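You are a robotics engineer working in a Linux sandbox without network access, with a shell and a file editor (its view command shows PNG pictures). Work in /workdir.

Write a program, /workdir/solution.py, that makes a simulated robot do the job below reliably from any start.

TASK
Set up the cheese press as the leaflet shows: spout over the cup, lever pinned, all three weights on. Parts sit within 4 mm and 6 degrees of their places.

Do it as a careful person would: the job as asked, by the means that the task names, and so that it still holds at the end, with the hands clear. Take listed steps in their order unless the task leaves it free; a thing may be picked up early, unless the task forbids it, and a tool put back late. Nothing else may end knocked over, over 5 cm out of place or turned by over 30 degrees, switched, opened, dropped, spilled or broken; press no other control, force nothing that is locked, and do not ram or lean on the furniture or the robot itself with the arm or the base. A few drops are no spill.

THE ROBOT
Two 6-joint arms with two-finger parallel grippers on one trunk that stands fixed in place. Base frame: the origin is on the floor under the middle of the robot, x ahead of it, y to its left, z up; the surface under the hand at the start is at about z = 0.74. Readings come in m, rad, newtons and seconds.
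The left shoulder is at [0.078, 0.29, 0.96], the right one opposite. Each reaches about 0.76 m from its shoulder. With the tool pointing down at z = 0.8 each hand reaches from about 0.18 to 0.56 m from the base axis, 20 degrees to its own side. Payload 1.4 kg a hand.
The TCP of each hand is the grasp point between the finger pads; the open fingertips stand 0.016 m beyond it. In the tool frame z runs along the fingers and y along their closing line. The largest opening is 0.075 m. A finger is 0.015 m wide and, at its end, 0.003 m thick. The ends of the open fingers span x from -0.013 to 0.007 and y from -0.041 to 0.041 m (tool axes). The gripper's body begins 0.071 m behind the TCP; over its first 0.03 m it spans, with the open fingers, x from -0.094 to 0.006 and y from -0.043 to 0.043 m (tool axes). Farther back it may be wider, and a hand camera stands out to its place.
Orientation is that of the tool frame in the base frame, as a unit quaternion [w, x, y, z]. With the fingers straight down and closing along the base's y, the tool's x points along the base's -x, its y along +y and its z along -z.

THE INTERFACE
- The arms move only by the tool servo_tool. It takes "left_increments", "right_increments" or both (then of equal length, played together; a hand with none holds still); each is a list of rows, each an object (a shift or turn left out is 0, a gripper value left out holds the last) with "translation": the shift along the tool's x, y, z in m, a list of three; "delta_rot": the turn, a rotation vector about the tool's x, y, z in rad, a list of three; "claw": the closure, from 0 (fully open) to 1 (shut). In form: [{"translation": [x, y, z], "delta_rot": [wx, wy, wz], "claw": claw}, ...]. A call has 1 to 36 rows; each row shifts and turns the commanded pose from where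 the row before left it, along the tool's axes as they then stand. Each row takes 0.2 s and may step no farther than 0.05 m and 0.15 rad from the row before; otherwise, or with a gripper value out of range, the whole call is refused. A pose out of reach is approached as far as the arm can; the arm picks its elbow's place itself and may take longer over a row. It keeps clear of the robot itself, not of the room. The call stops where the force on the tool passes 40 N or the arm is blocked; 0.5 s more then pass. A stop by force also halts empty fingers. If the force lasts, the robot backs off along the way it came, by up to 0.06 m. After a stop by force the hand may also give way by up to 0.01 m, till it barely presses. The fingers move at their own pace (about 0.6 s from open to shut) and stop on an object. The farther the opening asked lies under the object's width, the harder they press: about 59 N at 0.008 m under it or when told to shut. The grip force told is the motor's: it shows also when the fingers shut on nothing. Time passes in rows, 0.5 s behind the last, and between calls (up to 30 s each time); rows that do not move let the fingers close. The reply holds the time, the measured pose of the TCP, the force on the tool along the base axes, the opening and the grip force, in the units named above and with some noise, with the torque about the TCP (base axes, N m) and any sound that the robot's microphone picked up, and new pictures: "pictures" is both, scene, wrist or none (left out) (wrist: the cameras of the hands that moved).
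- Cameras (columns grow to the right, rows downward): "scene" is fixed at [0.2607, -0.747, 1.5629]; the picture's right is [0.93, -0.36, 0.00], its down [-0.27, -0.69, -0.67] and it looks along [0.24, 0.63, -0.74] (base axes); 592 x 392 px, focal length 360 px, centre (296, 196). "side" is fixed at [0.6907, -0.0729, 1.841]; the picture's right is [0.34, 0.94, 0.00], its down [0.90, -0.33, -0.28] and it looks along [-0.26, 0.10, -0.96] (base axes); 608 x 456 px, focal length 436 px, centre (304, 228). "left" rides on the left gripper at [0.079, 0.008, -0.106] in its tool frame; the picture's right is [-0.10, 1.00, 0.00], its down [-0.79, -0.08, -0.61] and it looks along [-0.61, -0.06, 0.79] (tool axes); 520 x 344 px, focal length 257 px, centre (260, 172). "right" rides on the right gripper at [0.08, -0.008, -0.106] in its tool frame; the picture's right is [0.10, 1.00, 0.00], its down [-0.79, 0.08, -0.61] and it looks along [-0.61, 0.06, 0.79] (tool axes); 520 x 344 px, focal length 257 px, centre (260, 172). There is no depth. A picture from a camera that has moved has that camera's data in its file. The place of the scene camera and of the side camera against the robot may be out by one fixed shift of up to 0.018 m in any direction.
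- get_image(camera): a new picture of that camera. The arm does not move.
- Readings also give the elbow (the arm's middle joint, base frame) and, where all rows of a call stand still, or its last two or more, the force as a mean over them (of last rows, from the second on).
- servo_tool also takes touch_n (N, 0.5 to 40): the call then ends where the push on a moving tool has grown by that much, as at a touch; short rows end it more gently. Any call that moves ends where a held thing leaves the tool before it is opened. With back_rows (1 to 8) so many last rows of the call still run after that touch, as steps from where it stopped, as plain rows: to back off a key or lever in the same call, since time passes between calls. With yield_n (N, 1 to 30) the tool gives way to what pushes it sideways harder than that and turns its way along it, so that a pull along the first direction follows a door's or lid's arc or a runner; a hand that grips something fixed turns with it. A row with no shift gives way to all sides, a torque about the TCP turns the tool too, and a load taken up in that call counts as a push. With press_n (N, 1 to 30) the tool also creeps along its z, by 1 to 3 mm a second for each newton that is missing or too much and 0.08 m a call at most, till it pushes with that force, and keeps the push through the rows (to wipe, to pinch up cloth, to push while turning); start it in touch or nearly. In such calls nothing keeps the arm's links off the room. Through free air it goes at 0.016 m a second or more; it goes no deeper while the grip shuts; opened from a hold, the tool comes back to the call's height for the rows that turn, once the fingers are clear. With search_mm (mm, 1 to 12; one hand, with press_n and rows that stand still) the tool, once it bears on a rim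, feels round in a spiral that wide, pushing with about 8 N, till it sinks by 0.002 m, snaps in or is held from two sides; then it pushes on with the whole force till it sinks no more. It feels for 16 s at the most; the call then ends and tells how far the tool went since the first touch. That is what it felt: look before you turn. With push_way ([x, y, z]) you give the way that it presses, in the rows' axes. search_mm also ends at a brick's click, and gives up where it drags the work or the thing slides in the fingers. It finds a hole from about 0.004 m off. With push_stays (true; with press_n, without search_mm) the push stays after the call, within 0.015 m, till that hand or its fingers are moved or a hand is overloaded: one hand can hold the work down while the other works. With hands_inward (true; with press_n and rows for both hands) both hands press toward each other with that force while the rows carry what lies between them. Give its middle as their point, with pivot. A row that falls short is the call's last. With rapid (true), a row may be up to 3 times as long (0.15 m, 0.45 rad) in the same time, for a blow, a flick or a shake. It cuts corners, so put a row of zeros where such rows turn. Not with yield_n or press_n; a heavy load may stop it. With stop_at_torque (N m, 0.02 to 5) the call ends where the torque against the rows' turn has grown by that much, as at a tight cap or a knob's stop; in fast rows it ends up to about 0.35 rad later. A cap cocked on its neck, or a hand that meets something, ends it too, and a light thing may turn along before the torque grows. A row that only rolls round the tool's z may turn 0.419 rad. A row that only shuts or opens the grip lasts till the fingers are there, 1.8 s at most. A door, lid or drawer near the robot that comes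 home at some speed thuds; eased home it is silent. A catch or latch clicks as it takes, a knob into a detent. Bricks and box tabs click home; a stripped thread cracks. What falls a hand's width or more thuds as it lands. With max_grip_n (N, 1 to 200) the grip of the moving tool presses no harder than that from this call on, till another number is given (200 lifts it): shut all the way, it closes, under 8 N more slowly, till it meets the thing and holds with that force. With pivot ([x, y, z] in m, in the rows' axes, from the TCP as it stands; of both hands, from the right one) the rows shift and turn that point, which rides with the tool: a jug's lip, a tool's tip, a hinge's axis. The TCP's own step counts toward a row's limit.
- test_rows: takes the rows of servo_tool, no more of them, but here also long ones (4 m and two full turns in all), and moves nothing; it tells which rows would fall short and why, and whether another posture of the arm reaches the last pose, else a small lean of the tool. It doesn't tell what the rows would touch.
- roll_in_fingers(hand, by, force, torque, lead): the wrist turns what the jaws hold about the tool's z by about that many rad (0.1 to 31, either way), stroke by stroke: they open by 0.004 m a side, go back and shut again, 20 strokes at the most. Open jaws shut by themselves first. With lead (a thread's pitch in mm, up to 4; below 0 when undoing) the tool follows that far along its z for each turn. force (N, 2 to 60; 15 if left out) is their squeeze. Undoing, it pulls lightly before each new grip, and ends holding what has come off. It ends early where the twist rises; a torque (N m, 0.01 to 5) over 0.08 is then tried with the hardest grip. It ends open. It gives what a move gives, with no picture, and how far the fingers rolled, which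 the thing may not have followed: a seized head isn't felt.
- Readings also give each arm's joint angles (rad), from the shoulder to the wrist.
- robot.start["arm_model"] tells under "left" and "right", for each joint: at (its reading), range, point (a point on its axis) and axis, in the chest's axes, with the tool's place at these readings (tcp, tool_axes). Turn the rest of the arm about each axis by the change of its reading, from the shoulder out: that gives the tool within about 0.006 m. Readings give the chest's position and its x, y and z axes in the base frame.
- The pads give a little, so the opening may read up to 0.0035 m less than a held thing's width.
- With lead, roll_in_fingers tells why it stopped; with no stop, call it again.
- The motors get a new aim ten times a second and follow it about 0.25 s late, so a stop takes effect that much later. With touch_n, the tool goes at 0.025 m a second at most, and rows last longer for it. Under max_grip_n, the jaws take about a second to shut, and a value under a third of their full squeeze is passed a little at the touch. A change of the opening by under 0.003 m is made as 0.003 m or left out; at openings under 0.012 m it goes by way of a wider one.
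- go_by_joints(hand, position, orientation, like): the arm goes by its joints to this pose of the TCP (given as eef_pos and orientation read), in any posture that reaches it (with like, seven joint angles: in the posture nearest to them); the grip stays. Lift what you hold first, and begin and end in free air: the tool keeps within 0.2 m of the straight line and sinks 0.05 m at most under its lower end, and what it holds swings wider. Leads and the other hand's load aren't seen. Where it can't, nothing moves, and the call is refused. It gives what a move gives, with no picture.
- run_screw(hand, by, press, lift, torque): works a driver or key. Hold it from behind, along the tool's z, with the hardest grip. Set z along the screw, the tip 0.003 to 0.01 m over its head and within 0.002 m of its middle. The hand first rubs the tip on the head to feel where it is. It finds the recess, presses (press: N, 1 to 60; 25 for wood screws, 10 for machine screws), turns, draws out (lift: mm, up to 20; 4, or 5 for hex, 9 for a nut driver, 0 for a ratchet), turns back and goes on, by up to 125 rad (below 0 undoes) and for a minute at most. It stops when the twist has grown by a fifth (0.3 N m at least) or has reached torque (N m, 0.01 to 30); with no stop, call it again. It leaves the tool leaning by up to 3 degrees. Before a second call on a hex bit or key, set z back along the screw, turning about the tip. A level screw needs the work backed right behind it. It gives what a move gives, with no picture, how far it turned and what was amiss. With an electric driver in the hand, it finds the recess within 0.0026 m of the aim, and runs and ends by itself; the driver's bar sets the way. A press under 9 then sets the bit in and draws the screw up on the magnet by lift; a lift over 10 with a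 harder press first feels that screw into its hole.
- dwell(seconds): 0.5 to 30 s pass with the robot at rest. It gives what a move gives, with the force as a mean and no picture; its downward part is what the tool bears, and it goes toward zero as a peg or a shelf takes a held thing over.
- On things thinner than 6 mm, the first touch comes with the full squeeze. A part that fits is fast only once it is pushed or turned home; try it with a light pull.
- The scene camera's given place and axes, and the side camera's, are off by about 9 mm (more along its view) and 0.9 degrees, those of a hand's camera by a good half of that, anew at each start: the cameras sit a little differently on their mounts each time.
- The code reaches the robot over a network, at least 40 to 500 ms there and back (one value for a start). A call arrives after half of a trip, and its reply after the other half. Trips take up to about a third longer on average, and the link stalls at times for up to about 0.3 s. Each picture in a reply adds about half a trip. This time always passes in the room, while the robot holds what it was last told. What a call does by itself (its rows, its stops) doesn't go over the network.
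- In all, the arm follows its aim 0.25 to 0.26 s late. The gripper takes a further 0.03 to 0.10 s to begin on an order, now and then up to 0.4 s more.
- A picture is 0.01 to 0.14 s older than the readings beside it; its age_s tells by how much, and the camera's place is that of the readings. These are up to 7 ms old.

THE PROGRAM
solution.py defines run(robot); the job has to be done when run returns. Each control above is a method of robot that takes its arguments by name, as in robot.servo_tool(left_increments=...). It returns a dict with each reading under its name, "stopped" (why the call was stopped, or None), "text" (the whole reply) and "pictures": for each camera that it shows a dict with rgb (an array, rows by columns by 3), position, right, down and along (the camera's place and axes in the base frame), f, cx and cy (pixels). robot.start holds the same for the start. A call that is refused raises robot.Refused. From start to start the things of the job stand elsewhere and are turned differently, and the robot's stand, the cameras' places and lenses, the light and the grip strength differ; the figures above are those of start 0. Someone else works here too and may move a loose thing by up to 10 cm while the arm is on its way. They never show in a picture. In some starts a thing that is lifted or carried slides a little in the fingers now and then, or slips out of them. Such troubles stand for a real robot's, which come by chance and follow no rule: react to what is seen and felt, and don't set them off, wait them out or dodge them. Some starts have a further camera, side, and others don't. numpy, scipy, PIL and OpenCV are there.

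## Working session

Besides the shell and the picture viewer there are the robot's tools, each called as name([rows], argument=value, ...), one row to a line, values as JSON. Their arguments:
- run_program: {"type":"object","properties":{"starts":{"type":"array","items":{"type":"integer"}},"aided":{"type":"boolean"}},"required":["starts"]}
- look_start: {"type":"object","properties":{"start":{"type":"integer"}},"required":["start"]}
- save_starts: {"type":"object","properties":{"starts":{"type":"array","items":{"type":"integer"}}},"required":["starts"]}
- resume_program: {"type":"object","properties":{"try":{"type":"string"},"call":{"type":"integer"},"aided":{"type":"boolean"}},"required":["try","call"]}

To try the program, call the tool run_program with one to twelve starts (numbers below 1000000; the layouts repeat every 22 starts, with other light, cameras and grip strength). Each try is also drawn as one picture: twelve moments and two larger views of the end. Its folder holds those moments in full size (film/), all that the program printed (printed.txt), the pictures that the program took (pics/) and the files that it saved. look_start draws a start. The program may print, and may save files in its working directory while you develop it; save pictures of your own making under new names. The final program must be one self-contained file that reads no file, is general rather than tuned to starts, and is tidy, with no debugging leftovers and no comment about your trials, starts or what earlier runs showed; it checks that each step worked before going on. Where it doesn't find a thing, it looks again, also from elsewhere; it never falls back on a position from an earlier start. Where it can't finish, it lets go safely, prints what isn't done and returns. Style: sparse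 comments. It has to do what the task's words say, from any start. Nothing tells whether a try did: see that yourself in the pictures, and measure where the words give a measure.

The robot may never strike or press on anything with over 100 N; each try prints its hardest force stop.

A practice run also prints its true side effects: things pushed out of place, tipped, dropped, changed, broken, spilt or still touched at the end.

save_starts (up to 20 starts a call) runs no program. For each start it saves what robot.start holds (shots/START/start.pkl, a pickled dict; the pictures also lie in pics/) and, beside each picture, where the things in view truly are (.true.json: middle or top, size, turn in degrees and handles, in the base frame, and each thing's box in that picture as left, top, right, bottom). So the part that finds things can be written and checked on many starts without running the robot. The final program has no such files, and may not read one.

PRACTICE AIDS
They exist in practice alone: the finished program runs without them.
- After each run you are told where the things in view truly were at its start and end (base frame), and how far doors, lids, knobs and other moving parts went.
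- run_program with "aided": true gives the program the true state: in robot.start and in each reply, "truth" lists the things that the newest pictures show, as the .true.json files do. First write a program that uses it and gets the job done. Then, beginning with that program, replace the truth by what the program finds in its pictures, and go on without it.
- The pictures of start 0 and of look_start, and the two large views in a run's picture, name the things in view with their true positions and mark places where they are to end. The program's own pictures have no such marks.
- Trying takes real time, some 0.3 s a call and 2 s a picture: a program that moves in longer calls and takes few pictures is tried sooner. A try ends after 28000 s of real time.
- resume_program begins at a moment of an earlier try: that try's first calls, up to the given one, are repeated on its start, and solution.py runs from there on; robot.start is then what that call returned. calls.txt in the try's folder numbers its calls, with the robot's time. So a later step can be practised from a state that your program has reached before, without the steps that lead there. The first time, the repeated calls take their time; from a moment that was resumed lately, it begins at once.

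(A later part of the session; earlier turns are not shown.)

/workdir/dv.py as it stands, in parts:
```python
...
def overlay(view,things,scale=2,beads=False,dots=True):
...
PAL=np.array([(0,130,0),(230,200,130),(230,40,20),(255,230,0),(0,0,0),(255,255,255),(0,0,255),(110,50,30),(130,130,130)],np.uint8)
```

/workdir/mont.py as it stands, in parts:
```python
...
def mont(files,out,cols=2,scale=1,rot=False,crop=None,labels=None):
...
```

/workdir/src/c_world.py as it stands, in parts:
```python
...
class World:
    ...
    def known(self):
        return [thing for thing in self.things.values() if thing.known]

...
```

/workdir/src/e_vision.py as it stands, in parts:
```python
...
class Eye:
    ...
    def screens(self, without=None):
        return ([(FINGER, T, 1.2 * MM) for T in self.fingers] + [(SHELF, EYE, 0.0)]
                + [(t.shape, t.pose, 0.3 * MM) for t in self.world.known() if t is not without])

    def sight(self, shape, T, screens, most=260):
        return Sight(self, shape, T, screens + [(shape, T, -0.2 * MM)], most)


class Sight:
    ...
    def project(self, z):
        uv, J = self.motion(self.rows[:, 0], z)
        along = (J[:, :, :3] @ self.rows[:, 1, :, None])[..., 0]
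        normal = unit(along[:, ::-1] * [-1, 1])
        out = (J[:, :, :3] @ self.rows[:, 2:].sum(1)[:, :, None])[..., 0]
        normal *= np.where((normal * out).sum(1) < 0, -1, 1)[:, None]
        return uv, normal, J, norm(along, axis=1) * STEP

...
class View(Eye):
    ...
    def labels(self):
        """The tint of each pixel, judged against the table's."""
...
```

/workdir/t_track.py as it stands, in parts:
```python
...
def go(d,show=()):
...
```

```bash
cd /workdir && cat src/f_search.py; cat t_find.py t_track.py
```

```text
# ----------------------------------------------------------- finding things

LIKENESS = np.array([
    # green pale red brass black white blue dark hidden
    [1, 0, 0, 0, 0, 0, 0, 0, 0],
    [-2.5, 1, -0.1, 0.3, -0.4, 0.2, -0.4, 0.2, 0],
    [-2.5, 0, 1, 0, -0.3, -0.4, -0.4, 0.8, 0],
    [-1.2, 0.1, 0, 1.3, -0.3, -0.2, -0.4, 0.2, 0],
    [-2.5, -0.3, -0.4, -0.4, 1, 0, 0, -0.1, 0],
    [-2.5, 0.5, -0.4, -0.2, 0.1, 1, -0.4, -0.2, 0],
    [-2.5, 0.1, -0.4, -0.4, 0.2, 0.6, 1.6, -0.3, 0],
    [-2.5, -0.1, 0.7, -0.1, 0.2, -0.4, -0.4, 1, 0],
    [1, 1, 1, 1, 1, 1, 1, 1, 0]], np.float32)
LOOKALIKES = {'lever': [shift(z=10) @ rot(2, a) @ rot(0, b) @ shift(z=-10) for a, b in grid((0, math.pi), (0, HALF))],
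              'post': [shift(z=z) @ rot(0, a) @ rot(2, b) for z, a in ((0, 0), (182, math.pi)) for b in (0, HALF)],
              'plunger': [EYE, rot(2, HALF)], 'rack': [EYE, rot(2, math.pi)]}


class Top:
    """The outline of as much of the table as has been seen."""

    def __init__(self, views, earlier=None):
        P = [earlier.corners] if earlier else [[(0.35, 0), (0.4, 0), (0.35, 0.05)]]
        for view in views:
            green = cv2.erode(np.uint8(view.labels() == GREEN), np.ones((5, 5), np.uint8))
            D = view.rays(4 * np.argwhere(green[::4, ::4]))
            D = D[D[:, 2] < -0.3]
            P.append(view.pose[:2, 3] + D[:, :2] * (TABLE - view.pose[2, 3]) / D[:, 2:])
        P = np.concatenate(P)
        hull = ConvexHull(P[P[:, 0] > 0.12])
        self.corners, self.sides = hull.points[hull.vertices], hull.equations

    def beyond(self, P):
        return (P[..., :2] @ self.sides[:, :2].T + self.sides[:, 2]).max(-1)


def resting_poses(shape):
    """The ways in which a shape can lie on a flat top."""
    points = shape.edges[:, 0]
    hull, poses = ConvexHull(points), []
    for corners, (*normal, offset) in zip(points[hull.simplices], hull.equations):
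        shares = np.linalg.lstsq((corners - shape.centre).T, normal, rcond=None)[0]
        if shares.min() > -1e-6 and all(T[2, :3] @ normal > -0.99 for T in poses):
            poses.append(pose(-offset * UP, Rotation.align_vectors([-UP], [normal])[0].as_matrix()))
    return np.array(poses)


class Clues:
    """The colours in some pictures that neither the robot nor the known things account for."""

    def __init__(self, views, thing):
        self.views, self.shape, self.random = views, thing.shape, thing.world.random
        self.tints, self.rays, self.top = sorted(set(thing.shape.tints)), [], Top(views, thing.world.top)
        main = np.bincount(thing.shape.tints).argmax()
        self.maps = [self.paint(view, thing, main) for view in views]
        self.rays = np.concatenate(self.rays)

    def paint(self, view, thing, main):
        labels = view.labels()[::2, ::2].copy()
        for shape, T, _ in view.screens(thing):
            for solid in shape.solids:
                C = apply(inv(view.pose) @ T, solid.rows[:, 0])
                uv = view.pixels(C[C[:, 2] > 0.02]) / 2
                if len(uv) > 2:
                    cover = cv2.fillConvexPoly(np.zeros_like(labels), cv2.convexHull(uv.round().astype(np.int32)), 1)
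                    alike = (LIKENESS[solid.tint] > 0.1) | (shape in (FINGER, SHELF))
                    labels[(cv2.dilate(cover, None) > 0) & alike[labels]] = HIDDEN
        C = apply(inv(view.pose), view.beads[0])
        for (u, v), r in zip(view.pixels(C[C[:, 2] > 0.05]) / 2, (view.f * view.beads[1] / C[:, 2])[C[:, 2] > 0.05]):
            cv2.circle(labels, (int(u), int(v)), int(0.6 * r), HIDDEN, -1)
        D = view.rays(2 * np.argwhere(LIKENESS[main][labels] > 0.75))
        self.rays.append(np.stack(np.broadcast_arrays(view.pose[:3, 3], D), 1)[D[:, 2] < -0.1])
        maps = cv2.GaussianBlur(LIKENESS[[GREEN, HIDDEN] + self.tints].T[labels], (0, 0), 0.7)
        return np.pad(maps, ((1, 1), (1, 1), (0, 0)))

    def merit(self, T, n=40, m=40):
        """How well the colours fit each of the poses, at n points inside and m around."""
        P = apply(T, np.r_[self.shape.skin[:n], self.shape.halo[:m]]).astype(np.float32)
        layer = 2 + np.searchsorted(self.tints, self.shape.tints[:n])
        total, seen, free = 0, 1.0, P[:, n:, 2] < TABLE
        for view, maps in zip(self.views, self.maps):
            C = apply(inv(view.pose).astype(np.float32), P)
            u, v = np.moveaxis(np.clip(view.pixels(C) / 2 + 1.5, 0, view.size // 2 + 1).astype(int), -1, 0)
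            total = total + maps[v[:, :n], u[:, :n], layer].mean(1)
            seen = seen + maps[v[:, :n], u[:, :n], 1].mean(1)
            free = np.maximum(free, maps[v[:, n:], u[:, n:], 0])
        sunk = (P[:, :n, 2] < TABLE - 2 * MM).mean(1) + 0.3 * (self.top.beyond(P[:, :8]) > 0.02).mean(1)
        return total / seen * (1 + 1 / len(self.views)) + 0.6 * free.mean(1) - 3 * sunk

    def varied(self, T, merit, toll):
        """Orders poses by merit, less a toll for each better one at the same place."""
        cell = np.round(apply(T, self.shape.middle[None])[:, 0, :2] / 0.05) @ [100, 1]
        order = np.lexsort((-merit, cell))
        rank = np.arange(len(T)) - np.searchsorted(cell[order], cell[order])
        return order[np.argsort(toll * rank - merit[order])]

    def guesses(self, attitudes, free, near):
        """Poses with the given attitudes, or with any, that fit the colours."""
        n, random = 50000, self.random
        if not len(self.rays):
            return []
        T = rot(2, random.uniform(0, 2 * math.pi, n)) @ attitudes[random.integers(len(attitudes), size=n)]
        if free:
            T = nudge(np.c_[np.zeros((n, 3)), random.normal(0, 1, (n, 3)) * 0.7 * random.random((n, 1)) ** 2]) @ T
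            T[:, 2, 3] += 0.06 * random.random(n) ** 1.5 - apply(T, self.shape.skin[:20])[..., 2].min(1)
        T[:, 2, 3] += TABLE
        point = apply(T, self.shape.skin[random.integers(len(self.shape.skin), size=n), None])[:, 0]
        eye, D = np.moveaxis(self.rays[random.integers(len(self.rays), size=n)], 1, 0)
        T[:, :3, 3] += eye + D * ((point[:, 2] - eye[:, 2]) / D[:, 2])[:, None] - point
        middle = apply(T, self.shape.middle[None])[:, 0]
        T = T[(self.top.beyond(middle) < 0) & (near is None or norm(middle - near, axis=1) < 0.25)]
        T = T[self.varied(T, random.random(len(T)), 0.005)[:(4000, 16000)[self.shape.radius > 0.06 or free]]]
        if not len(T):
            return []
        T = T[self.varied(T, self.merit(T, 7, 1), 0.01)[:1500]]
        merit = self.merit(T, 25, 15)
        axes = np.array([1, 1, free] + [1.2 / self.shape.radius * a for a in (free, free, 1)])
        wide = max(10, self.shape.radius / MM / 5)
        for size in np.geomspace(wide, 1.3, 7 + 4 * free):
            keep = 60 if size > 9 else 30 if size > 4 else 12
            T = T[self.varied(T, merit, 0.06)[:keep]]
            twists = random.standard_normal((500 // keep, len(T), 6)) * axes * size * MM
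            twists[0] = 0
            about = pose(apply(T, self.shape.middle[None])[:, 0])
            T = about @ nudge(twists.reshape(-1, 6)).reshape(-1, len(T), 4, 4) @ inv(about) @ T
            merit = self.merit(T.reshape(-1, 4, 4)).reshape(T.shape[:2])
            T, merit = T[merit.argmax(0), np.arange(T.shape[1])], merit.max(0)
        if self.shape is SHAPES['pan']:
            turned = T[:, None] @ rot(2, np.arange(0, 360, 6) * DEG)
            merits = self.merit(turned.reshape(-1, 4, 4), 40, 10).reshape(len(T), -1)
            T, merit = turned[np.arange(len(T)), merits.argmax(1)], merits.max(1)
        best = []
        for i in np.argsort(-merit):
            marks = apply(T[i], self.shape.skin[:30])
            if all(np.abs(self.shape.distance(apply(inv(B), marks))).max() > 6 * MM for B in best):
                best.append(T[i])
        return best[:3]


def about_middle(shape, T, cov):
    """A covariance along the room's axes at the shape's middle, as one of its own twist."""
    A = adjoint(inv(T) @ pose(apply(T, shape.middle)))
    return A @ cov @ A.T


def fit(views, thing, T, cov, most=200):
    """Lays a thing's edges onto those in several pictures; gives the pose and the share of edges found."""
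    for doubt in (cov, cov / 4):
        sights = [v.sight(thing.shape, T, v.screens(thing), most) for v in views]
        sights = [s for s in sorted(sights, key=lambda s: -s.weight.sum())[:4] if s.weight.sum() > 25]
        if not sights:
            return T, 0.0
        views, doubt = [s.eye for s in sights], about_middle(thing.shape, T, doubt)
        z = align(sights, doubt, anneal(sights, doubt, thing.world.random, 1500))[0]
        T = T @ nudge(z)
    slip = about_middle(thing.shape, T, spread(1.3, 0.4))
    shares = [align([s], slip, z, z)[3] for s in sights]
    return T, np.average(shares, weights=[s.weight.sum() ** 0.5 for s in sights])


def find(views, thing, near=None, roughly=False):
    """Looks for a thing in pictures, anywhere on the table; tells whether it was found."""
    shape, clues, found = thing.shape, Clues(views, thing), []
    lying = shape.radius < 0.15 or thing.kind == 'lever'
    rests = resting_poses(shape)
    stages = [(shift(z=-shape.low[2] / MM)[None], 0), (rests, 0), (rests, 1), (rests, 1)]
    for stage, (attitudes, free) in enumerate(stages if lying else stages[:1]):
        turn = min(10, 0.35 / shape.radius)
        cov = spread((4, 4, 4 if free else 0.7), (turn if free else 0.3,) * 2 + (turn,))
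        for T in clues.guesses(attitudes, free, near):
            T, share = fit(views, thing, T, spread(14, 4) if roughly else cov)
            found.append((share + 0.5 * clues.merit(T[None], 150, 150)[0] - 0.04 * min(stage, 2), share, T, cov))
        if found and max(f[0] for f in found) > 1.05:
            break
    merit, share, T, cov = max(found, key=lambda f: f[0], default=(0, 0, EYE, 0))
    thing.debug = [(round(f[0], 2), round(f[1], 2)) for f in found]
    if merit < 0.95 or share < 0.45:
        return False
    if thing.kind in LOOKALIKES:
        T = max((fit(views, thing, T @ S, cov / 9, 900) for S in LOOKALIKES[thing.kind]), key=lambda f: f[1])[0]
    thing.reset(T, about_middle(shape, T, cov / 2))
    thing.known = True
    return True
from t_track import *
def perr(t,T):
    P=apply(t.pose,t.shape.edges[:,0]);return np.abs(t.shape.distance(apply(inv(T),P))).max()*1e3
for s in map(int,sys.argv[1:]):
    w,V=go(f'006_start{s}');tp=true_poses(load(f'006_start{s}')[-1][2]['truth']);n=len(V)-15
    V=V[n-9:n]+V[-9:]
    V=[V[i] for i in (0,1,2,4,6,8,9,10,11,13,15,17)]
    for t in w.things.values(): t.known=False
    for k in ['base','leaflet','bar','mold','pan','post','follower','lever','rack','cup','weight 1','weight 2','weight 3','plunger','pin','spindle']:
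        t=w.things[k];t0=time.time();ok=find(V,t)
        e=min([perr(t,T) for kk,(T,tl) in tp.items() if kk.split()[0]==t.kind],default=-1)
        print(f'{k:9}',ok,'%.1fs'%(time.time()-t0),'err %.1f'%e,'tilt %.0f'%(np.arccos(t.pose[2,2])/DEG),' '.join('%.2f/%.2f'%d for d in t.debug))
    mont([overlay(V[i],w.known()) for i in (2,5,8,11)],f'v/f{s}.png',2,.75)
from dv import *
import sys
def go(d,show=()):
    L=load(d);w=World(L[0][2]);tp=true_poses(L[-1][2]['truth']);views=[];ims=[]
    for k,(T,tilt) in tp.items():
        if not tilt: w.things[k].reset(T,spread((.5,.5,.1),(.05,.05,.4)));w.things[k].known=True
    t0=time.time()
    for a in w.arms: assert find_mount(View(w,a,L[0][2]['pictures'][a.name]))
    for i,(n,k,r) in enumerate(L):
        if i==0: continue
        for a in w.arms: a.read(r)
        if true_poses(r['truth']).get('base',tp['base'])[0][0,3]!=tp['base'][0][0,3]: continue
        for a in w.arms:
            if a.name in r['pictures']:
                v=View(w,a,r['pictures'][a.name]);res=[]
                for t in w.known():
                    l0=a.local.copy();ok=track(v,t)
                    if ok is not None: res.append(f"{t.name[:3]}{t.share*100:.0f}")
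                v.pose=a.camera.pose;v.maps=None;views.append(v)
                if show: print(i,a.name,' '.join(res),twist_of(a.local)*1e3)
                if i in show: ims.append(overlay(v,w.known(),beads=True))
    for a in w.arms: print(d,a.name,'dq',a.errors[:6]/DEG,'t',a.errors[11:14]*1e3,a.errors[14:16]/DEG,'sag',a.errors[8:11]*1e3,'mount',a.camera.local[:3,3]*1e3)
    print('time',time.time()-t0)
    if ims: mont(ims,'v/a.png',2,0.75)
    return w,views
if __name__=='__main__': go(sys.argv[1],[int(x) for x in sys.argv[2:]])
```

```bash
cd /workdir && sed -i 's/\[:(4000, 16000)\[self.shape.radius > 0.06 or free\]\]\]/[:16000 if self.shape.radius > 0.06 or free else 4000]]/' src/f_search.py && sed -n 114p src/f_search.py && cat dv.py S.py rl.py build.py dev/hooks.py dev/survey0.py dev/fric.py mont.py && (python t_find.py 16 18 2 9 > /tmp/a.txt 2>&1 & python t_find.py 0 4 8 13 > /tmp/b.txt 2>&1; wait; cat /tmp/a.txt /tmp/b.txt | grep -v dq)
```

```text
        T = T[self.varied(T, random.random(len(T)), 0.005)[:16000 if self.shape.radius > 0.06 or free else 4000]]
from S import *
from rl import *
from mont import mont
import time
NAME={'cheese press base':'base','guide post':'post','cross bar':'bar','plunger':'plunger','press lever':'lever','pivot pin':'pin','weight spindle':'spindle','iron weight':'weight','follower':'follower','whey cup':'cup','curd mold':'mold','drip pan':'pan'}
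def true_poses(things):
    out={};n=0
    for t in sorted(things,key=lambda t:t['centre'][1]):
        k=NAME.get(t['name'])
        if not k: continue
        R=rot(2,t['yaw']*DEG)@rot(1,t['tilt']*DEG);sh=SHAPES[k]
        T=pose(t['centre'])@R@pose(-sh.middle)
        if not t['tilt'] and k!='pin' and abs(T[2,3]-0.74)<0.0016: T[2,3]=0.74
        if k=='weight': n+=1;k+=f' {n}'
        out[k]=T,t['tilt']
    return out
def overlay(view,things,scale=2,beads=False,dots=True):
    im=cv2.resize(view.rgb,None,fx=scale,fy=scale,interpolation=cv2.INTER_CUBIC)
    for t in things:
        s=view.sight(t.shape,t.pose,view.screens(t),most=500)
        if len(s.rows):
            for (u,v),r in zip((s.project(np.zeros(6))[0]+.5)*scale-.5,s.rim): cv2.circle(im,(int(u*16),int(v*16)),15,(0,255,255) if r else (255,0,255),-1,cv2.LINE_AA,4)
    if beads:
        for T in view.fingers:
            for so in FINGER.solids:
                for u,v in view.pixels(apply(inv(view.pose)@T,so.rows[:,0]))*scale: cv2.circle(im,(int(u),int(v)),1,(0,255,0),-1)
    return np.ascontiguousarray(im[::-1,::-1])

PAL=np.array([(0,130,0),(230,200,130),(230,40,20),(255,230,0),(0,0,0),(255,255,255),(0,0,255),(110,50,30),(130,130,130)],np.uint8)
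import sys,types,glob
for _f in sorted(glob.glob('/workdir/src/*.py')): exec(compile(open(_f).read(),_f,'exec'))
np.set_printoptions(precision=2,suppress=True,linewidth=170)
import pickle,glob
def load(d):
    f=open(glob.glob(f'/workdir/runs/{d}/log.pkl')[0],'rb');L=[]
    while True:
        try: L.append(pickle.load(f))
        except EOFError: return L
def pics(L): return [(i,h,r['pictures'][h]['rgb']) for i,(n,k,r) in enumerate(L) if i for h in('left','right') if h in r.get('pictures',{})]
"""build.py [final | NAME]: concatenates src/*.py (+ dev/hooks.py + dev/NAME.py) into solution.py"""
import sys,glob
def source(): return ''.join(open(f).read() for f in sorted(glob.glob('/workdir/src/*.py')))
if __name__=='__main__':
    s=source()
    if sys.argv[1]!='final':
        s+='\n\n'+open('/workdir/dev/hooks.py').read()
        for n in sys.argv[1:]:
            if '=' in n: s+='\n'+n+'\n'
            elif n!='dev': s+='\n\n'+open(f'/workdir/dev/{n}.py').read()
    compile(s,'solution.py','exec')
    open('/workdir/solution.py','w').write(s.rstrip()+'\n')
    print(len(s.splitlines()),'lines')
import pickle as _pickle, time as _time


class Tap:
    def __init__(s, robot):
        s.robot, s.start, s.Refused, s.n = robot, robot.start, robot.Refused, 0
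        s.f = open('log.pkl', 'wb')
        _pickle.dump(('start', {}, robot.start), s.f)

    def __getattr__(s, name):
        def call(**k):
            r = getattr(s.robot, name)(**k)
            s.n += 1
            _pickle.dump((name, k, r), s.f); s.f.flush()
            return r
        return call
def run(robot):
    robot = Tap(robot)
    w = World(robot.start)
    def go(arm, T, **k):
        q = joints_for(arm.side, T)
        if slack(q) < 0.02: print('no', arm.name, T[:3, 3]); return
        a, b = chain(arm.side, arm.aim)[6], T
        n = int(max(norm(a[:3, 3] - b[:3, 3]) / 0.03, np.abs(q - arm.aim).max() / 0.1, turn_of(inv(a) @ b) / 0.11)) + 1
        Ts = chain(arm.side, np.linspace(arm.aim, q, n + 1))[6]
        rows = [{'translation': t[:3].tolist(), 'delta_rot': t[3:].tolist()} for t in twist_of(inv(Ts[:-1]) @ Ts[1:])] + [{}]
        r = robot.servo_tool(**{arm.name + '_increments': rows}, **k)
        arm.read(r); arm.aim = q
        if r['stopped'] or any('reach' in x for x in r): print('stop', r['stopped'], T[:3, 3]); arm.aim = arm.q.copy()
    def view(arm, x, y, z, yaw, pitch, roll=0, pic=True):
        s = arm.side
        go(arm, pose((x, -s * y, z)) @ heading(s * yaw, pitch, s * roll), **({'pictures': 'wrist'} if pic else {}))
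    for arm in w.arms: view(arm, 0.32, 0.42, 1.01, 0, 0, pic=False)
    for arm in w.arms:
        o = 0.06 * -arm.side
        for v in VIEWS: view(arm, *v)
        view(arm, 0.32, 0.42, 1.01, 0, 0, pic=False)
VIEWS = [(0.42, 0.1, 1.02, 25, 15, 0), (0.38, 0.0, 1.0, 35, 18, -50), (0.5, 0.12, 1.0, 60, 32, 0), (0.4, 0.05, 1.0, -10, 25, 20), (0.48, 0.05, 1.02, 30, 28, 65), (0.42, -0.02, 1.0, 10, 40, -35), (0.36, 0.1, 1.08, 30, 25, 0), (0.25, 0.1, 1.0, 10, 4, 0), (0.27, 0.33, 1.0, 0, 4, 0), (0.26, 0.52, 1.0, 0, 4, 0), (0.42, 0.5, 1.0, -15, 12, 0), (0.4, 0.42, 1.0, 65, 16, 0), (0.48, 0.3, 1.0, 0, 13, 0), (0.42, 0.18, 1.0, -65, 16, 0), (0.56, 0.24, 1.0, 25, 28, 0)]
def run(robot):
    robot = Tap(robot)
    w = World(robot.start)
    out = []
    def play(tag, paths, **k):
        args = {}
        for arm, Q in zip(w.arms, paths):
            Ts = chain(arm.side, np.r_[[arm.aim], Q])[6]
            args[arm.name + '_increments'] = [{'translation': t[:3].tolist(), 'delta_rot': t[3:].tolist()} for t in twist_of(inv(Ts[:-1]) @ Ts[1:])]
            arm.aim = np.array(Q[-1])
        t0 = _time.time()
        r = robot.servo_tool(**args, **k)
        for arm in w.arms: arm.read(r)
        if r['stopped']: print(tag, r['stopped'])
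        out.append((tag, [a.aim.copy() for a in w.arms], [a.q.copy() for a in w.arms], _time.time() - t0, len(paths[0]), r['clock']))
    Q0 = [joints_for(-1, pose((0.45, 0.36, 1.02)) @ heading(-10, 25, 0)), joints_for(1, pose((0.6, -0.3, 1.06)) @ heading(10, 55, 0))]
    play('go', [np.linspace(a.aim, q, 25)[1:] for a, q in zip(w.arms, Q0)])
    sg = np.array([1, 1, -1, 1, 1, 1]) * 1e-3
    for s, n in ((1, 36), (3, 18)):
        for d in (1, -1):
            for i in range(n): play(f'step{s}', [[a.aim + d * s * sg] for a in w.arms])
    rg = np.random.default_rng(0)
    for i in range(14):
        o = rg.uniform(-3, 3, 6) * 1e-3
        play('runup', [[q + o - x * sg for x in (20, 40, 40, 40, 30, 20, 10, 0)] for q in Q0])
    for i in range(14):
        o = rg.uniform(-3, 3, 6) * 1e-3
        play('runfast', [[q + o - x * sg for x in (40, 40, 40, 0)] for q in Q0])
    F = np.array([2.5, 7, 7, 4, 4, 4])
    for i in range(14):
        o = rg.uniform(-3, 3, 6) * 1e-3
        play('dither', [[q + o - x * sg * F for x in (4, 4, -3, -3, 2.2, 2.2, -1.7, -1.7, 1.3, 1.3, -1, -1, 0)] for q in Q0])
    for i in range(4): play('still', [[a.aim] * 5 for a in w.arms])
    _pickle.dump(out, open('fric.pkl', 'wb'))
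import sys
from PIL import Image, ImageDraw
def mont(files,out,cols=2,scale=1,rot=False,crop=None,labels=None):
    ims=[]
    for i,f in enumerate(files):
        im=Image.open(f).convert('RGB') if isinstance(f,str) else Image.fromarray(f)
        if crop: im=im.crop(crop)
        if rot: im=im.transpose(Image.ROTATE_180)
        if scale!=1: im=im.resize((int(im.width*scale),int(im.height*scale)),Image.LANCZOS)
        lab=labels[i] if labels else (f.split('/')[-1] if isinstance(f,str) else str(i))
        ImageDraw.Draw(im).text((3,3),lab,fill=(255,0,255)); ims.append(im)
    w=max(i.width for i in ims);h=max(i.height for i in ims)
    M=Image.new('RGB',(w*cols,h*((len(ims)+cols-1)//cols)))
    for i,im in enumerate(ims): M.paste(im,((i%cols)*w,(i//cols)*h))
    M.save(out)
if __name__=='__main__':
    mont(sys.argv[4:],sys.argv[1],int(sys.argv[2]),float(sys.argv[3]))
time 4.9631266593933105
base      True 1.5s err 1.1 tilt 0 1.32/0.80 1.32/0.80 1.32/0.80
leaflet   True 1.2s err -1.0 tilt 1 1.55/0.89 1.57/0.91 1.04/0.46
bar       True 1.1s err 0.4 tilt 0 1.29/0.71 1.29/0.71 0.74/0.26
mold      True 1.2s err 0.8 tilt 0 1.34/0.76 0.64/0.20 0.65/0.18
pan       True 2.0s err 8.8 tilt 180 1.03/0.58 0.91/0.49 0.60/0.24 1.00/0.58 1.12/0.71 0.80/0.42
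post      False 3.3s err 740.0 tilt 0 0.53/0.13 0.54/0.13 0.53/0.13 0.87/0.43 0.89/0.44 0.65/0.23 0.63/0.24 0.62/0.23 0.60/0.20 0.70/0.28 0.62/0.23 0.68/0.27
follower  True 0.9s err 0.3 tilt 0 1.41/0.80 0.73/0.22 0.68/0.19
lever     True 1.3s err 0.8 tilt 0 1.19/0.73 1.16/0.71 1.15/0.71
rack      True 1.0s err -1.0 tilt 0 1.29/0.79 1.25/0.76 0.30/0.00
cup       True 0.6s err 1.1 tilt 0 1.09/0.58
weight 1  True 2.1s err 1.9 tilt 177 0.38/0.00 0.39/0.00 0.34/0.00 0.35/0.00 0.34/0.00 0.34/0.00 1.27/0.94 1.18/0.88 0.30/0.00
weight 2  True 2.0s err 1.7 tilt 178 0.65/0.26 0.39/0.00 0.33/0.00 0.35/0.00 0.51/0.17 0.34/0.00 1.19/0.88 0.29/0.00 0.30/0.00
weight 3  False 2.9s err 0.2 tilt 0 0.64/0.25 0.38/0.00 0.34/0.00 0.34/0.00 0.34/0.00 0.29/0.00 0.59/0.30 0.31/0.00 0.30/0.00 0.31/0.00 0.54/0.45 0.25/0.00
plunger   True 1.3s err 0.4 tilt 0 1.37/0.81 0.51/0.21 0.51/0.16
pin       True 0.8s err 1.0 tilt 0 1.52/0.77 0.69/0.11 0.69/0.10
spindle   True 2.8s err 27.3 tilt 48 0.54/0.26 0.79/0.39 0.46/0.08 0.62/0.13 0.63/0.12 0.62/0.15 1.15/0.62 0.65/0.17 0.61/0.17
time 4.13255763053894
base      True 1.5s err 0.6 tilt 0 1.33/0.82 1.33/0.82 0.96/0.51
leaflet   True 1.0s err -1.0 tilt 1 1.47/0.85 1.45/0.84 0.96/0.46
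bar       True 1.2s err 0.5 tilt 0 1.20/0.64 1.20/0.64 0.61/0.20
mold      True 1.1s err 1.1 tilt 0 1.39/0.89 0.59/0.29 0.62/0.26
pan       True 1.3s err 1.6 tilt 0 0.95/0.65 1.00/0.69 1.06/0.77
post      False 3.9s err 774.4 tilt 0 0.49/0.14 0.46/0.16 0.45/0.16 0.65/0.27 0.62/0.26 0.64/0.30 0.58/0.28 0.75/0.40 0.49/0.23 0.75/0.41 0.76/0.40 0.57/0.29
follower  True 0.9s err 0.5 tilt 0 1.41/0.82 0.72/0.19 0.71/0.17
lever     True 1.6s err 0.7 tilt 0 1.26/0.74 1.27/0.76 0.61/0.26
rack      True 1.5s err -1.0 tilt 1 1.28/0.74 1.32/0.78 0.65/0.29
cup       True 0.7s err 0.8 tilt 0 1.11/0.61
weight 1  True 0.8s err 0.4 tilt 0 1.33/0.89 1.40/0.92 1.39/0.93
weight 2  True 0.7s err 0.6 tilt 0 1.40/0.93 1.33/0.89
weight 3  True 0.9s err 0.4 tilt 0 1.33/0.89 0.57/0.33 0.56/0.30
plunger   True 1.0s err 0.6 tilt 0 1.34/0.76 0.97/0.44 0.47/0.09
pin       True 0.8s err 1.5 tilt 0 1.54/0.81 0.81/0.29 0.83/0.29
spindle   True 1.0s err 0.6 tilt 0 1.53/0.81 0.57/0.22 0.50/0.09
time 4.9669294357299805
base      True 1.6s err 1.1 tilt 0 1.27/0.75 1.28/0.76 0.92/0.46
leaflet   True 1.0s err -1.0 tilt 1 1.45/0.85 0.79/0.27 1.01/0.47
bar       True 1.2s err 1.1 tilt 0 1.40/0.80 1.44/0.84 1.09/0.61
mold      True 1.2s err 0.8 tilt 0 1.34/0.81 0.61/0.18 0.62/0.18
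pan       True 4.4s err 1.5 tilt 0 1.04/0.62 0.60/0.18 0.62/0.20 0.99/0.61 0.80/0.46 0.59/0.21 0.79/0.44 1.02/0.67 0.77/0.39 0.82/0.39 0.82/0.45 0.95/0.61
post      True 1.5s err 0.8 tilt 0 1.36/0.77 1.39/0.80 0.91/0.40
follower  True 0.7s err 0.6 tilt 0 1.36/0.77 0.72/0.16
lever     True 1.5s err 1.5 tilt 1 1.47/0.92 1.47/0.92 1.47/0.92
rack      True 1.3s err -1.0 tilt 1 1.20/0.73 1.20/0.73 0.59/0.26
cup       True 0.6s err 1.2 tilt 0 1.22/0.62
weight 1  True 0.7s err 0.5 tilt 0 1.36/0.92 0.34/0.00 0.34/0.00
weight 2  True 0.7s err 0.8 tilt 0 0.34/0.00 0.33/0.00 1.28/0.92
weight 3  False 2.8s err 0.3 tilt 0 0.34/0.00 0.32/0.00 0.32/0.00 0.30/0.00 0.30/0.00 0.29/0.00 0.24/0.00 0.24/0.00 0.25/0.00 0.26/0.00 0.24/0.00 0.23/0.00
plunger   True 1.1s err 0.7 tilt 0 1.33/0.76 0.47/0.27 0.64/0.21
pin       True 0.8s err 1.1 tilt 0 1.40/0.65 0.99/0.39 0.95/0.35
spindle   True 0.8s err 9.9 tilt 0 1.24/0.63 0.59/0.29 0.54/0.26
time 3.8748068809509277
base      True 1.5s err 0.3 tilt 0 1.35/0.87 1.35/0.87 0.94/0.55
leaflet   True 1.4s err -1.0 tilt 0 1.54/0.85 1.54/0.85 1.54/0.85
bar       True 0.8s err 0.5 tilt 0 1.34/0.75 0.99/0.47 0.99/0.46
mold      True 1.2s err 1.0 tilt 0 1.37/0.82 0.65/0.27 0.60/0.21
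pan       False 4.3s err 0.6 tilt 0 0.58/0.19 0.59/0.19 0.60/0.20 0.54/0.19 0.43/0.20 0.55/0.20 0.64/0.34 0.76/0.46 0.44/0.19 0.83/0.52 0.79/0.47 0.59/0.35
post      True 1.4s err 0.2 tilt 0 1.35/0.79 1.35/0.79 0.62/0.25
follower  True 1.0s err 0.3 tilt 0 1.30/0.77 0.59/0.19 0.60/0.18
lever     True 1.4s err 1.2 tilt 0 1.32/0.93 1.28/0.90 1.19/0.84
rack      True 1.2s err -1.0 tilt 1 1.28/0.87 1.16/0.74 0.59/0.28
cup       True 3.2s err 0.5 tilt 0 1.01/0.56 0.69/0.32 0.55/0.28 0.69/0.33 0.92/0.55 0.63/0.31 0.60/0.33 0.67/0.37 0.64/0.34 0.45/0.33
weight 1  True 0.8s err 0.7 tilt 0 1.32/0.94 1.28/0.88 1.29/0.90
weight 2  True 0.7s err 0.4 tilt 0 1.27/0.87 1.30/0.90 0.32/0.00
weight 3  True 0.7s err 0.4 tilt 0 1.27/0.87 0.32/0.00 0.32/0.00
plunger   True 1.0s err 0.4 tilt 0 1.32/0.80 0.65/0.28 0.54/0.16
pin       True 0.8s err 2.1 tilt 0 1.20/0.43 1.20/0.43 1.48/0.78
spindle   True 1.5s err 23.9 tilt 105 0.88/0.32 0.60/0.22 0.59/0.27 1.45/0.71 0.94/0.33 0.96/0.37
time 4.735450267791748
base      True 1.5s err 1.2 tilt 0 1.39/0.87 1.39/0.87 0.97/0.56
leaflet   True 1.4s err -1.0 tilt 0 1.53/0.85 1.15/0.55 1.16/0.52
bar       True 1.0s err 0.9 tilt 0 1.47/0.88 0.87/0.49 0.87/0.49
mold      True 1.1s err 0.7 tilt 0 1.42/0.87 0.61/0.21 0.51/0.21
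pan       True 1.1s err 1.1 tilt 0 0.62/0.23 1.06/0.73 0.63/0.24
post      True 1.4s err 3.0 tilt 0 1.23/0.73 1.05/0.57 0.68/0.30
follower  True 0.9s err 0.6 tilt 0 1.37/0.81 0.71/0.19 0.70/0.18
lever     True 1.4s err 0.5 tilt 0 1.45/0.92 1.35/0.87 1.41/0.90
rack      True 1.0s err -1.0 tilt 1 1.35/0.83 1.35/0.83 0.37/0.00
cup       True 3.1s err 0.8 tilt 0 1.05/0.59 0.73/0.31 0.68/0.30 0.67/0.31 0.43/0.37 0.50/0.41 0.51/0.37 0.50/0.33 0.60/0.34 0.94/0.63
weight 1  True 0.8s err 0.7 tilt 0 1.42/0.93 1.41/0.95 1.20/0.84
weight 2  True 0.9s err 0.7 tilt 0 1.40/0.94 1.18/0.84 0.60/0.32
weight 3  True 0.8s err 0.6 tilt 0 1.27/0.89 0.60/0.35 0.59/0.37
plunger   True 1.2s err 0.6 tilt 0 1.35/0.81 0.62/0.24 0.52/0.24
pin       False 1.4s err 0.5 tilt 0 0.86/0.26 0.90/0.28 0.91/0.30 1.14/0.43 0.86/0.31 0.88/0.32
spindle   True 0.9s err 1.2 tilt 0 1.59/0.82 0.67/0.36
time 4.708118677139282
base      True 1.5s err 0.4 tilt 0 1.39/0.87 1.38/0.86 0.97/0.55
leaflet   True 1.4s err -1.0 tilt 0 1.52/0.87 1.08/0.49 0.97/0.41
bar       True 1.2s err 1.2 tilt 0 1.42/0.88 1.43/0.88 1.43/0.89
mold      True 1.1s err 1.0 tilt 0 1.33/0.79 0.73/0.27
pan       False 4.1s err 0.9 tilt 0 0.91/0.50 0.90/0.49 0.93/0.52 0.89/0.52 0.87/0.51 0.86/0.50 0.86/0.52 0.60/0.26 0.87/0.50 0.87/0.50 0.50/0.21 0.83/0.51
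post      False 4.1s err 0.2 tilt 0 0.55/0.17 0.56/0.19 0.67/0.29 0.62/0.31 0.69/0.34 0.51/0.19 0.59/0.25 0.69/0.37 0.36/0.14 0.70/0.38 0.76/0.42 0.54/0.20
follower  True 0.8s err 0.5 tilt 0 1.38/0.81 0.72/0.18 0.66/0.23
lever     True 1.5s err 0.7 tilt 1 1.42/0.89 1.45/0.91 1.42/0.89
rack      True 1.1s err -1.0 tilt 1 1.42/0.85 0.68/0.24 0.32/0.00
cup       True 0.6s err 0.6 tilt 0 1.05/0.59
weight 1  True 0.8s err 0.5 tilt 0 1.40/0.94 1.38/0.93 0.65/0.26
weight 2  True 0.8s err 0.4 tilt 0 1.39/0.93 0.39/0.00 0.62/0.23
weight 3  True 3.4s err 0.9 tilt 178 0.65/0.26 0.53/0.14 0.37/0.00 0.35/0.00 0.35/0.00 0.38/0.03 0.71/0.49 0.31/0.00 0.50/0.21 1.26/0.95 0.56/0.27 0.46/0.23
plunger   True 1.1s err 1.5 tilt 0 1.33/0.79 0.60/0.24 0.52/0.25
pin       True 0.8s err 1.6 tilt 0 1.45/0.72 1.05/0.42 0.78/0.25
spindle   True 1.5s err 28.9 tilt 105 0.79/0.33 0.44/0.28 0.47/0.31 1.35/0.71 1.04/0.47 0.95/0.41
time 5.275518178939819
base      True 1.6s err 1.2 tilt 0 1.23/0.73 0.85/0.42 1.24/0.74
leaflet   True 1.1s err -1.0 tilt 0 1.56/0.87 1.56/0.87 1.13/0.53
bar       True 1.0s err 0.6 tilt 0 1.32/0.71 1.31/0.70 0.92/0.46
mold      True 1.1s err 0.7 tilt 0 1.26/0.71 0.59/0.21 0.62/0.25
pan       False 4.4s err 1.3 tilt 0 0.48/0.17 0.49/0.19 0.50/0.20 0.42/0.17 0.53/0.17 0.43/0.18 0.74/0.51 0.72/0.51 0.34/0.18 0.48/0.15 0.45/0.20 0.66/0.42
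post      True 1.5s err 0.5 tilt 0 1.37/0.77 1.37/0.77 0.92/0.38
follower  True 0.9s err 0.7 tilt 0 1.20/0.67 0.64/0.16 0.61/0.14
lever     True 1.5s err 0.7 tilt 1 1.27/0.85 0.42/0.23 0.50/0.30
rack      True 1.2s err -1.0 tilt 1 1.28/0.78 1.28/0.78 0.53/0.23
cup       False 3.1s err 0.7 tilt 0 0.92/0.50 0.88/0.50 0.65/0.30 0.75/0.40 0.57/0.33 0.34/0.31 0.89/0.55 0.48/0.34 0.60/0.37 0.90/0.55
weight 1  True 0.7s err 0.4 tilt 0 1.29/0.89 0.35/0.00 0.35/0.00
weight 2  True 0.7s err 0.3 tilt 0 0.35/0.00 0.35/0.00 1.15/0.83
weight 3  False 2.7s err 0.3 tilt 0 0.35/0.00 0.36/0.00 0.29/0.00 0.31/0.00 0.32/0.00 0.31/0.00 0.25/0.00 0.28/0.00 0.28/0.00 0.28/0.00 0.27/0.00 0.27/0.00
plunger   True 0.9s err 0.5 tilt 0 1.29/0.70 0.68/0.26 0.55/0.15
pin       True 0.8s err 2.6 tilt 0 0.95/0.29 1.30/0.66 0.88/0.24
spindle   True 0.8s err 1.0 tilt 0 1.55/0.77
time 4.8556742668151855
base      True 1.6s err 1.3 tilt 0 1.30/0.78 1.30/0.78 0.95/0.50
leaflet   True 1.1s err -1.0 tilt 1 1.57/0.91 1.55/0.90 1.57/0.91
bar       True 1.4s err 1.3 tilt 0 1.37/0.77 1.06/0.56 1.07/0.57
mold      True 1.3s err 0.8 tilt 0 1.35/0.81 0.67/0.22 0.67/0.21
pan       True 0.8s err 1.0 tilt 0 1.07/0.64
post      True 1.3s err 0.5 tilt 0 1.31/0.77 1.31/0.77 0.63/0.23
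follower  True 0.9s err 0.7 tilt 0 1.32/0.75 0.71/0.22 0.69/0.28
lever     True 1.4s err 0.4 tilt 1 1.28/0.80 1.21/0.74 0.62/0.28
rack      True 1.3s err -1.0 tilt 1 1.37/0.83 1.37/0.83 1.10/0.63
cup       True 0.6s err 1.0 tilt 0 1.13/0.57
weight 1  True 0.7s err 0.9 tilt 0 0.37/0.00 0.37/0.00 1.25/0.87
weight 2  True 2.0s err 2.1 tilt 177 0.37/0.00 0.36/0.00 0.30/0.00 0.33/0.00 0.33/0.00 0.31/0.00 1.22/0.91 0.28/0.00 0.22/0.38
weight 3  True 1.9s err 1.8 tilt 4 0.37/0.00 0.36/0.00 0.34/0.00 0.33/0.00 0.33/0.00 0.31/0.00 1.24/0.93 0.27/0.00 0.35/0.26
plunger   True 3.6s err 1.9 tilt 0 1.02/0.59 0.45/0.16 0.58/0.20 0.98/0.59 0.59/0.25 0.73/0.36 0.47/0.13 0.51/0.22 0.43/0.11 0.48/0.15 0.78/0.46 0.43/0.11
pin       True 0.9s err 0.9 tilt 0 1.46/0.70 0.96/0.31 0.89/0.31
spindle   True 0.8s err 1.3 tilt 0 1.41/0.71 0.66/0.32
```

```bash
cd /workdir && cat > t_lab.py <<'E'
from t_track import *
s=int(sys.argv[1]);idx=[int(x) for x in sys.argv[2:]]
w,V=go(f'006_start{s}');n=len(V)-15
V=V[n-9:n]+V[-9:]
V=[V[i] for i in (0,1,2,4,6,8,9,10,11,13,15,17)]
ims=[]
for i in idx:
    ims+= [cv2.resize(overlay(V[i],w.known()),None,fx=.75,fy=.75,interpolation=cv2.INTER_AREA), cv2.resize(np.ascontiguousarray(PAL[V[i].labels()][::-1,::-1]),None,fx=1.5,fy=1.5,interpolation=0)]
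mont(ims,'v/a.png',2,1)
E
python t_lab.py 8 1 4 7 | tail -1
```

```text
time 3.877703905105591
```

View /workdir/v/a.png

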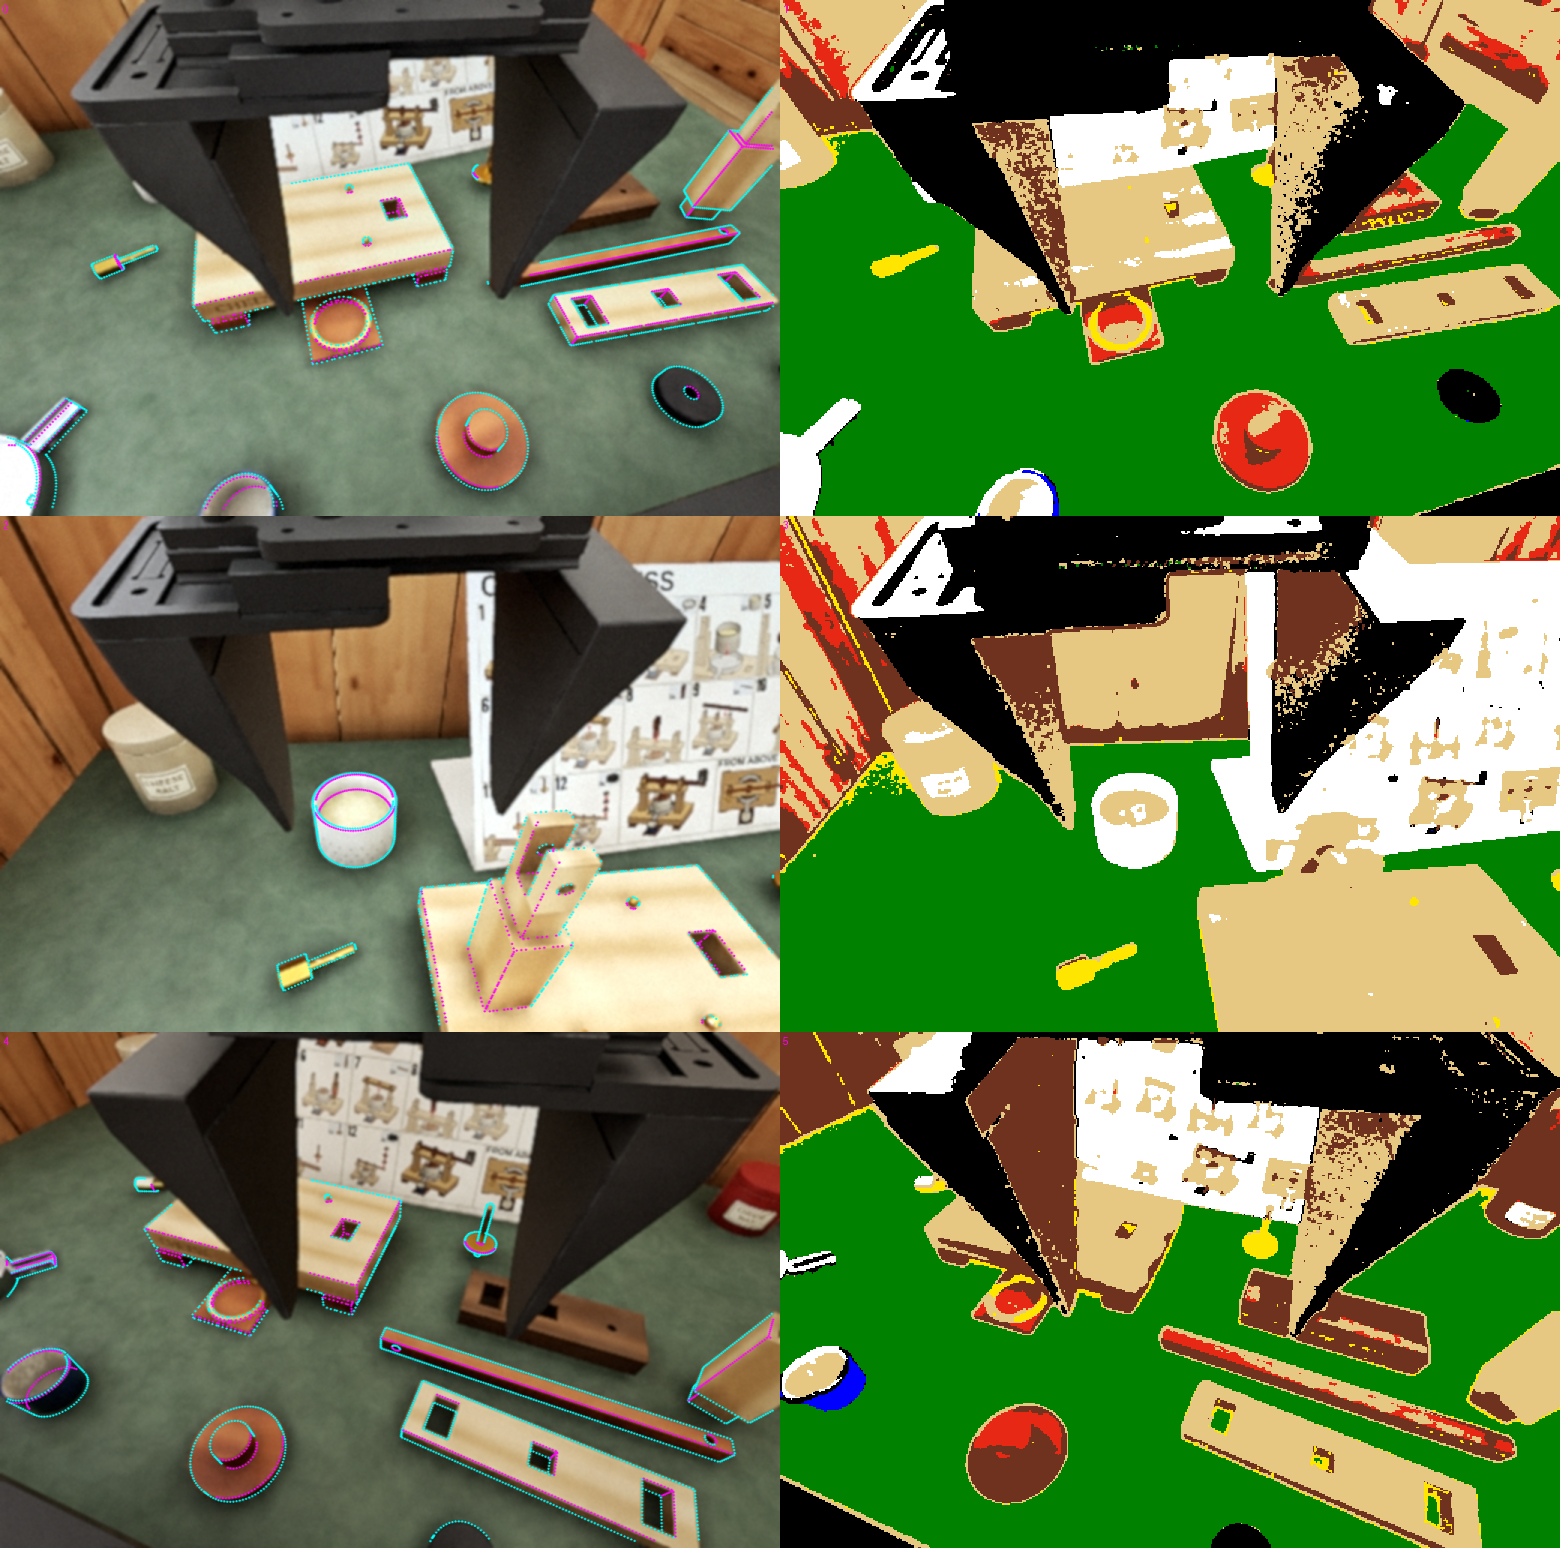

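```bash
cd /workdir && cat > t_crop.py <<'E'
from t_track import *
def crops(V,t,n=3,size=380):
    out=[]
    c=[]
    for v in V:
        s=v.sight(t.shape,t.pose,v.screens(t),most=2000)
        if len(s.rows)>10: c.append((s.weight.sum(),v,s))
    for _,v,s in sorted(c,key=lambda x:-x[0])[:n]:
        uv=s.project(np.zeros(6))[0];m=(uv.min(0)+uv.max(0))/2;r=(uv.max(0)-uv.min(0)).max()*.58;k=size/2/r
        M=np.array([[-k,0,size/2+k*m[0]],[0,-k,size/2+k*m[1]]])
        im=cv2.warpAffine(v.rgb,M,(size,size),flags=cv2.INTER_CUBIC);im2=im.copy()
        for p,rim in zip(uv@M[:,:2].T+M[:,2],s.rim): cv2.circle(im2,(int(p[0]*16),int(p[1]*16)),20,(0,255,255) if rim else (255,0,255),-1,cv2.LINE_AA,4)
        out+=[im,im2]
    return out
if __name__=='__main__':
    w,V=go(f'006_start{sys.argv[1]}');ims=[]
    for k in sys.argv[2:]: ims+=crops(V,w.things[k],2)
    mont(ims,'v/a.png',4)
E
python t_crop.py 13 pan cup pin| tail -1; cp v/a.png v/b.png;python t_crop.py 4 pan cup pin| tail -1
```

```text
time 3.470486879348755
time 3.3287057876586914
```

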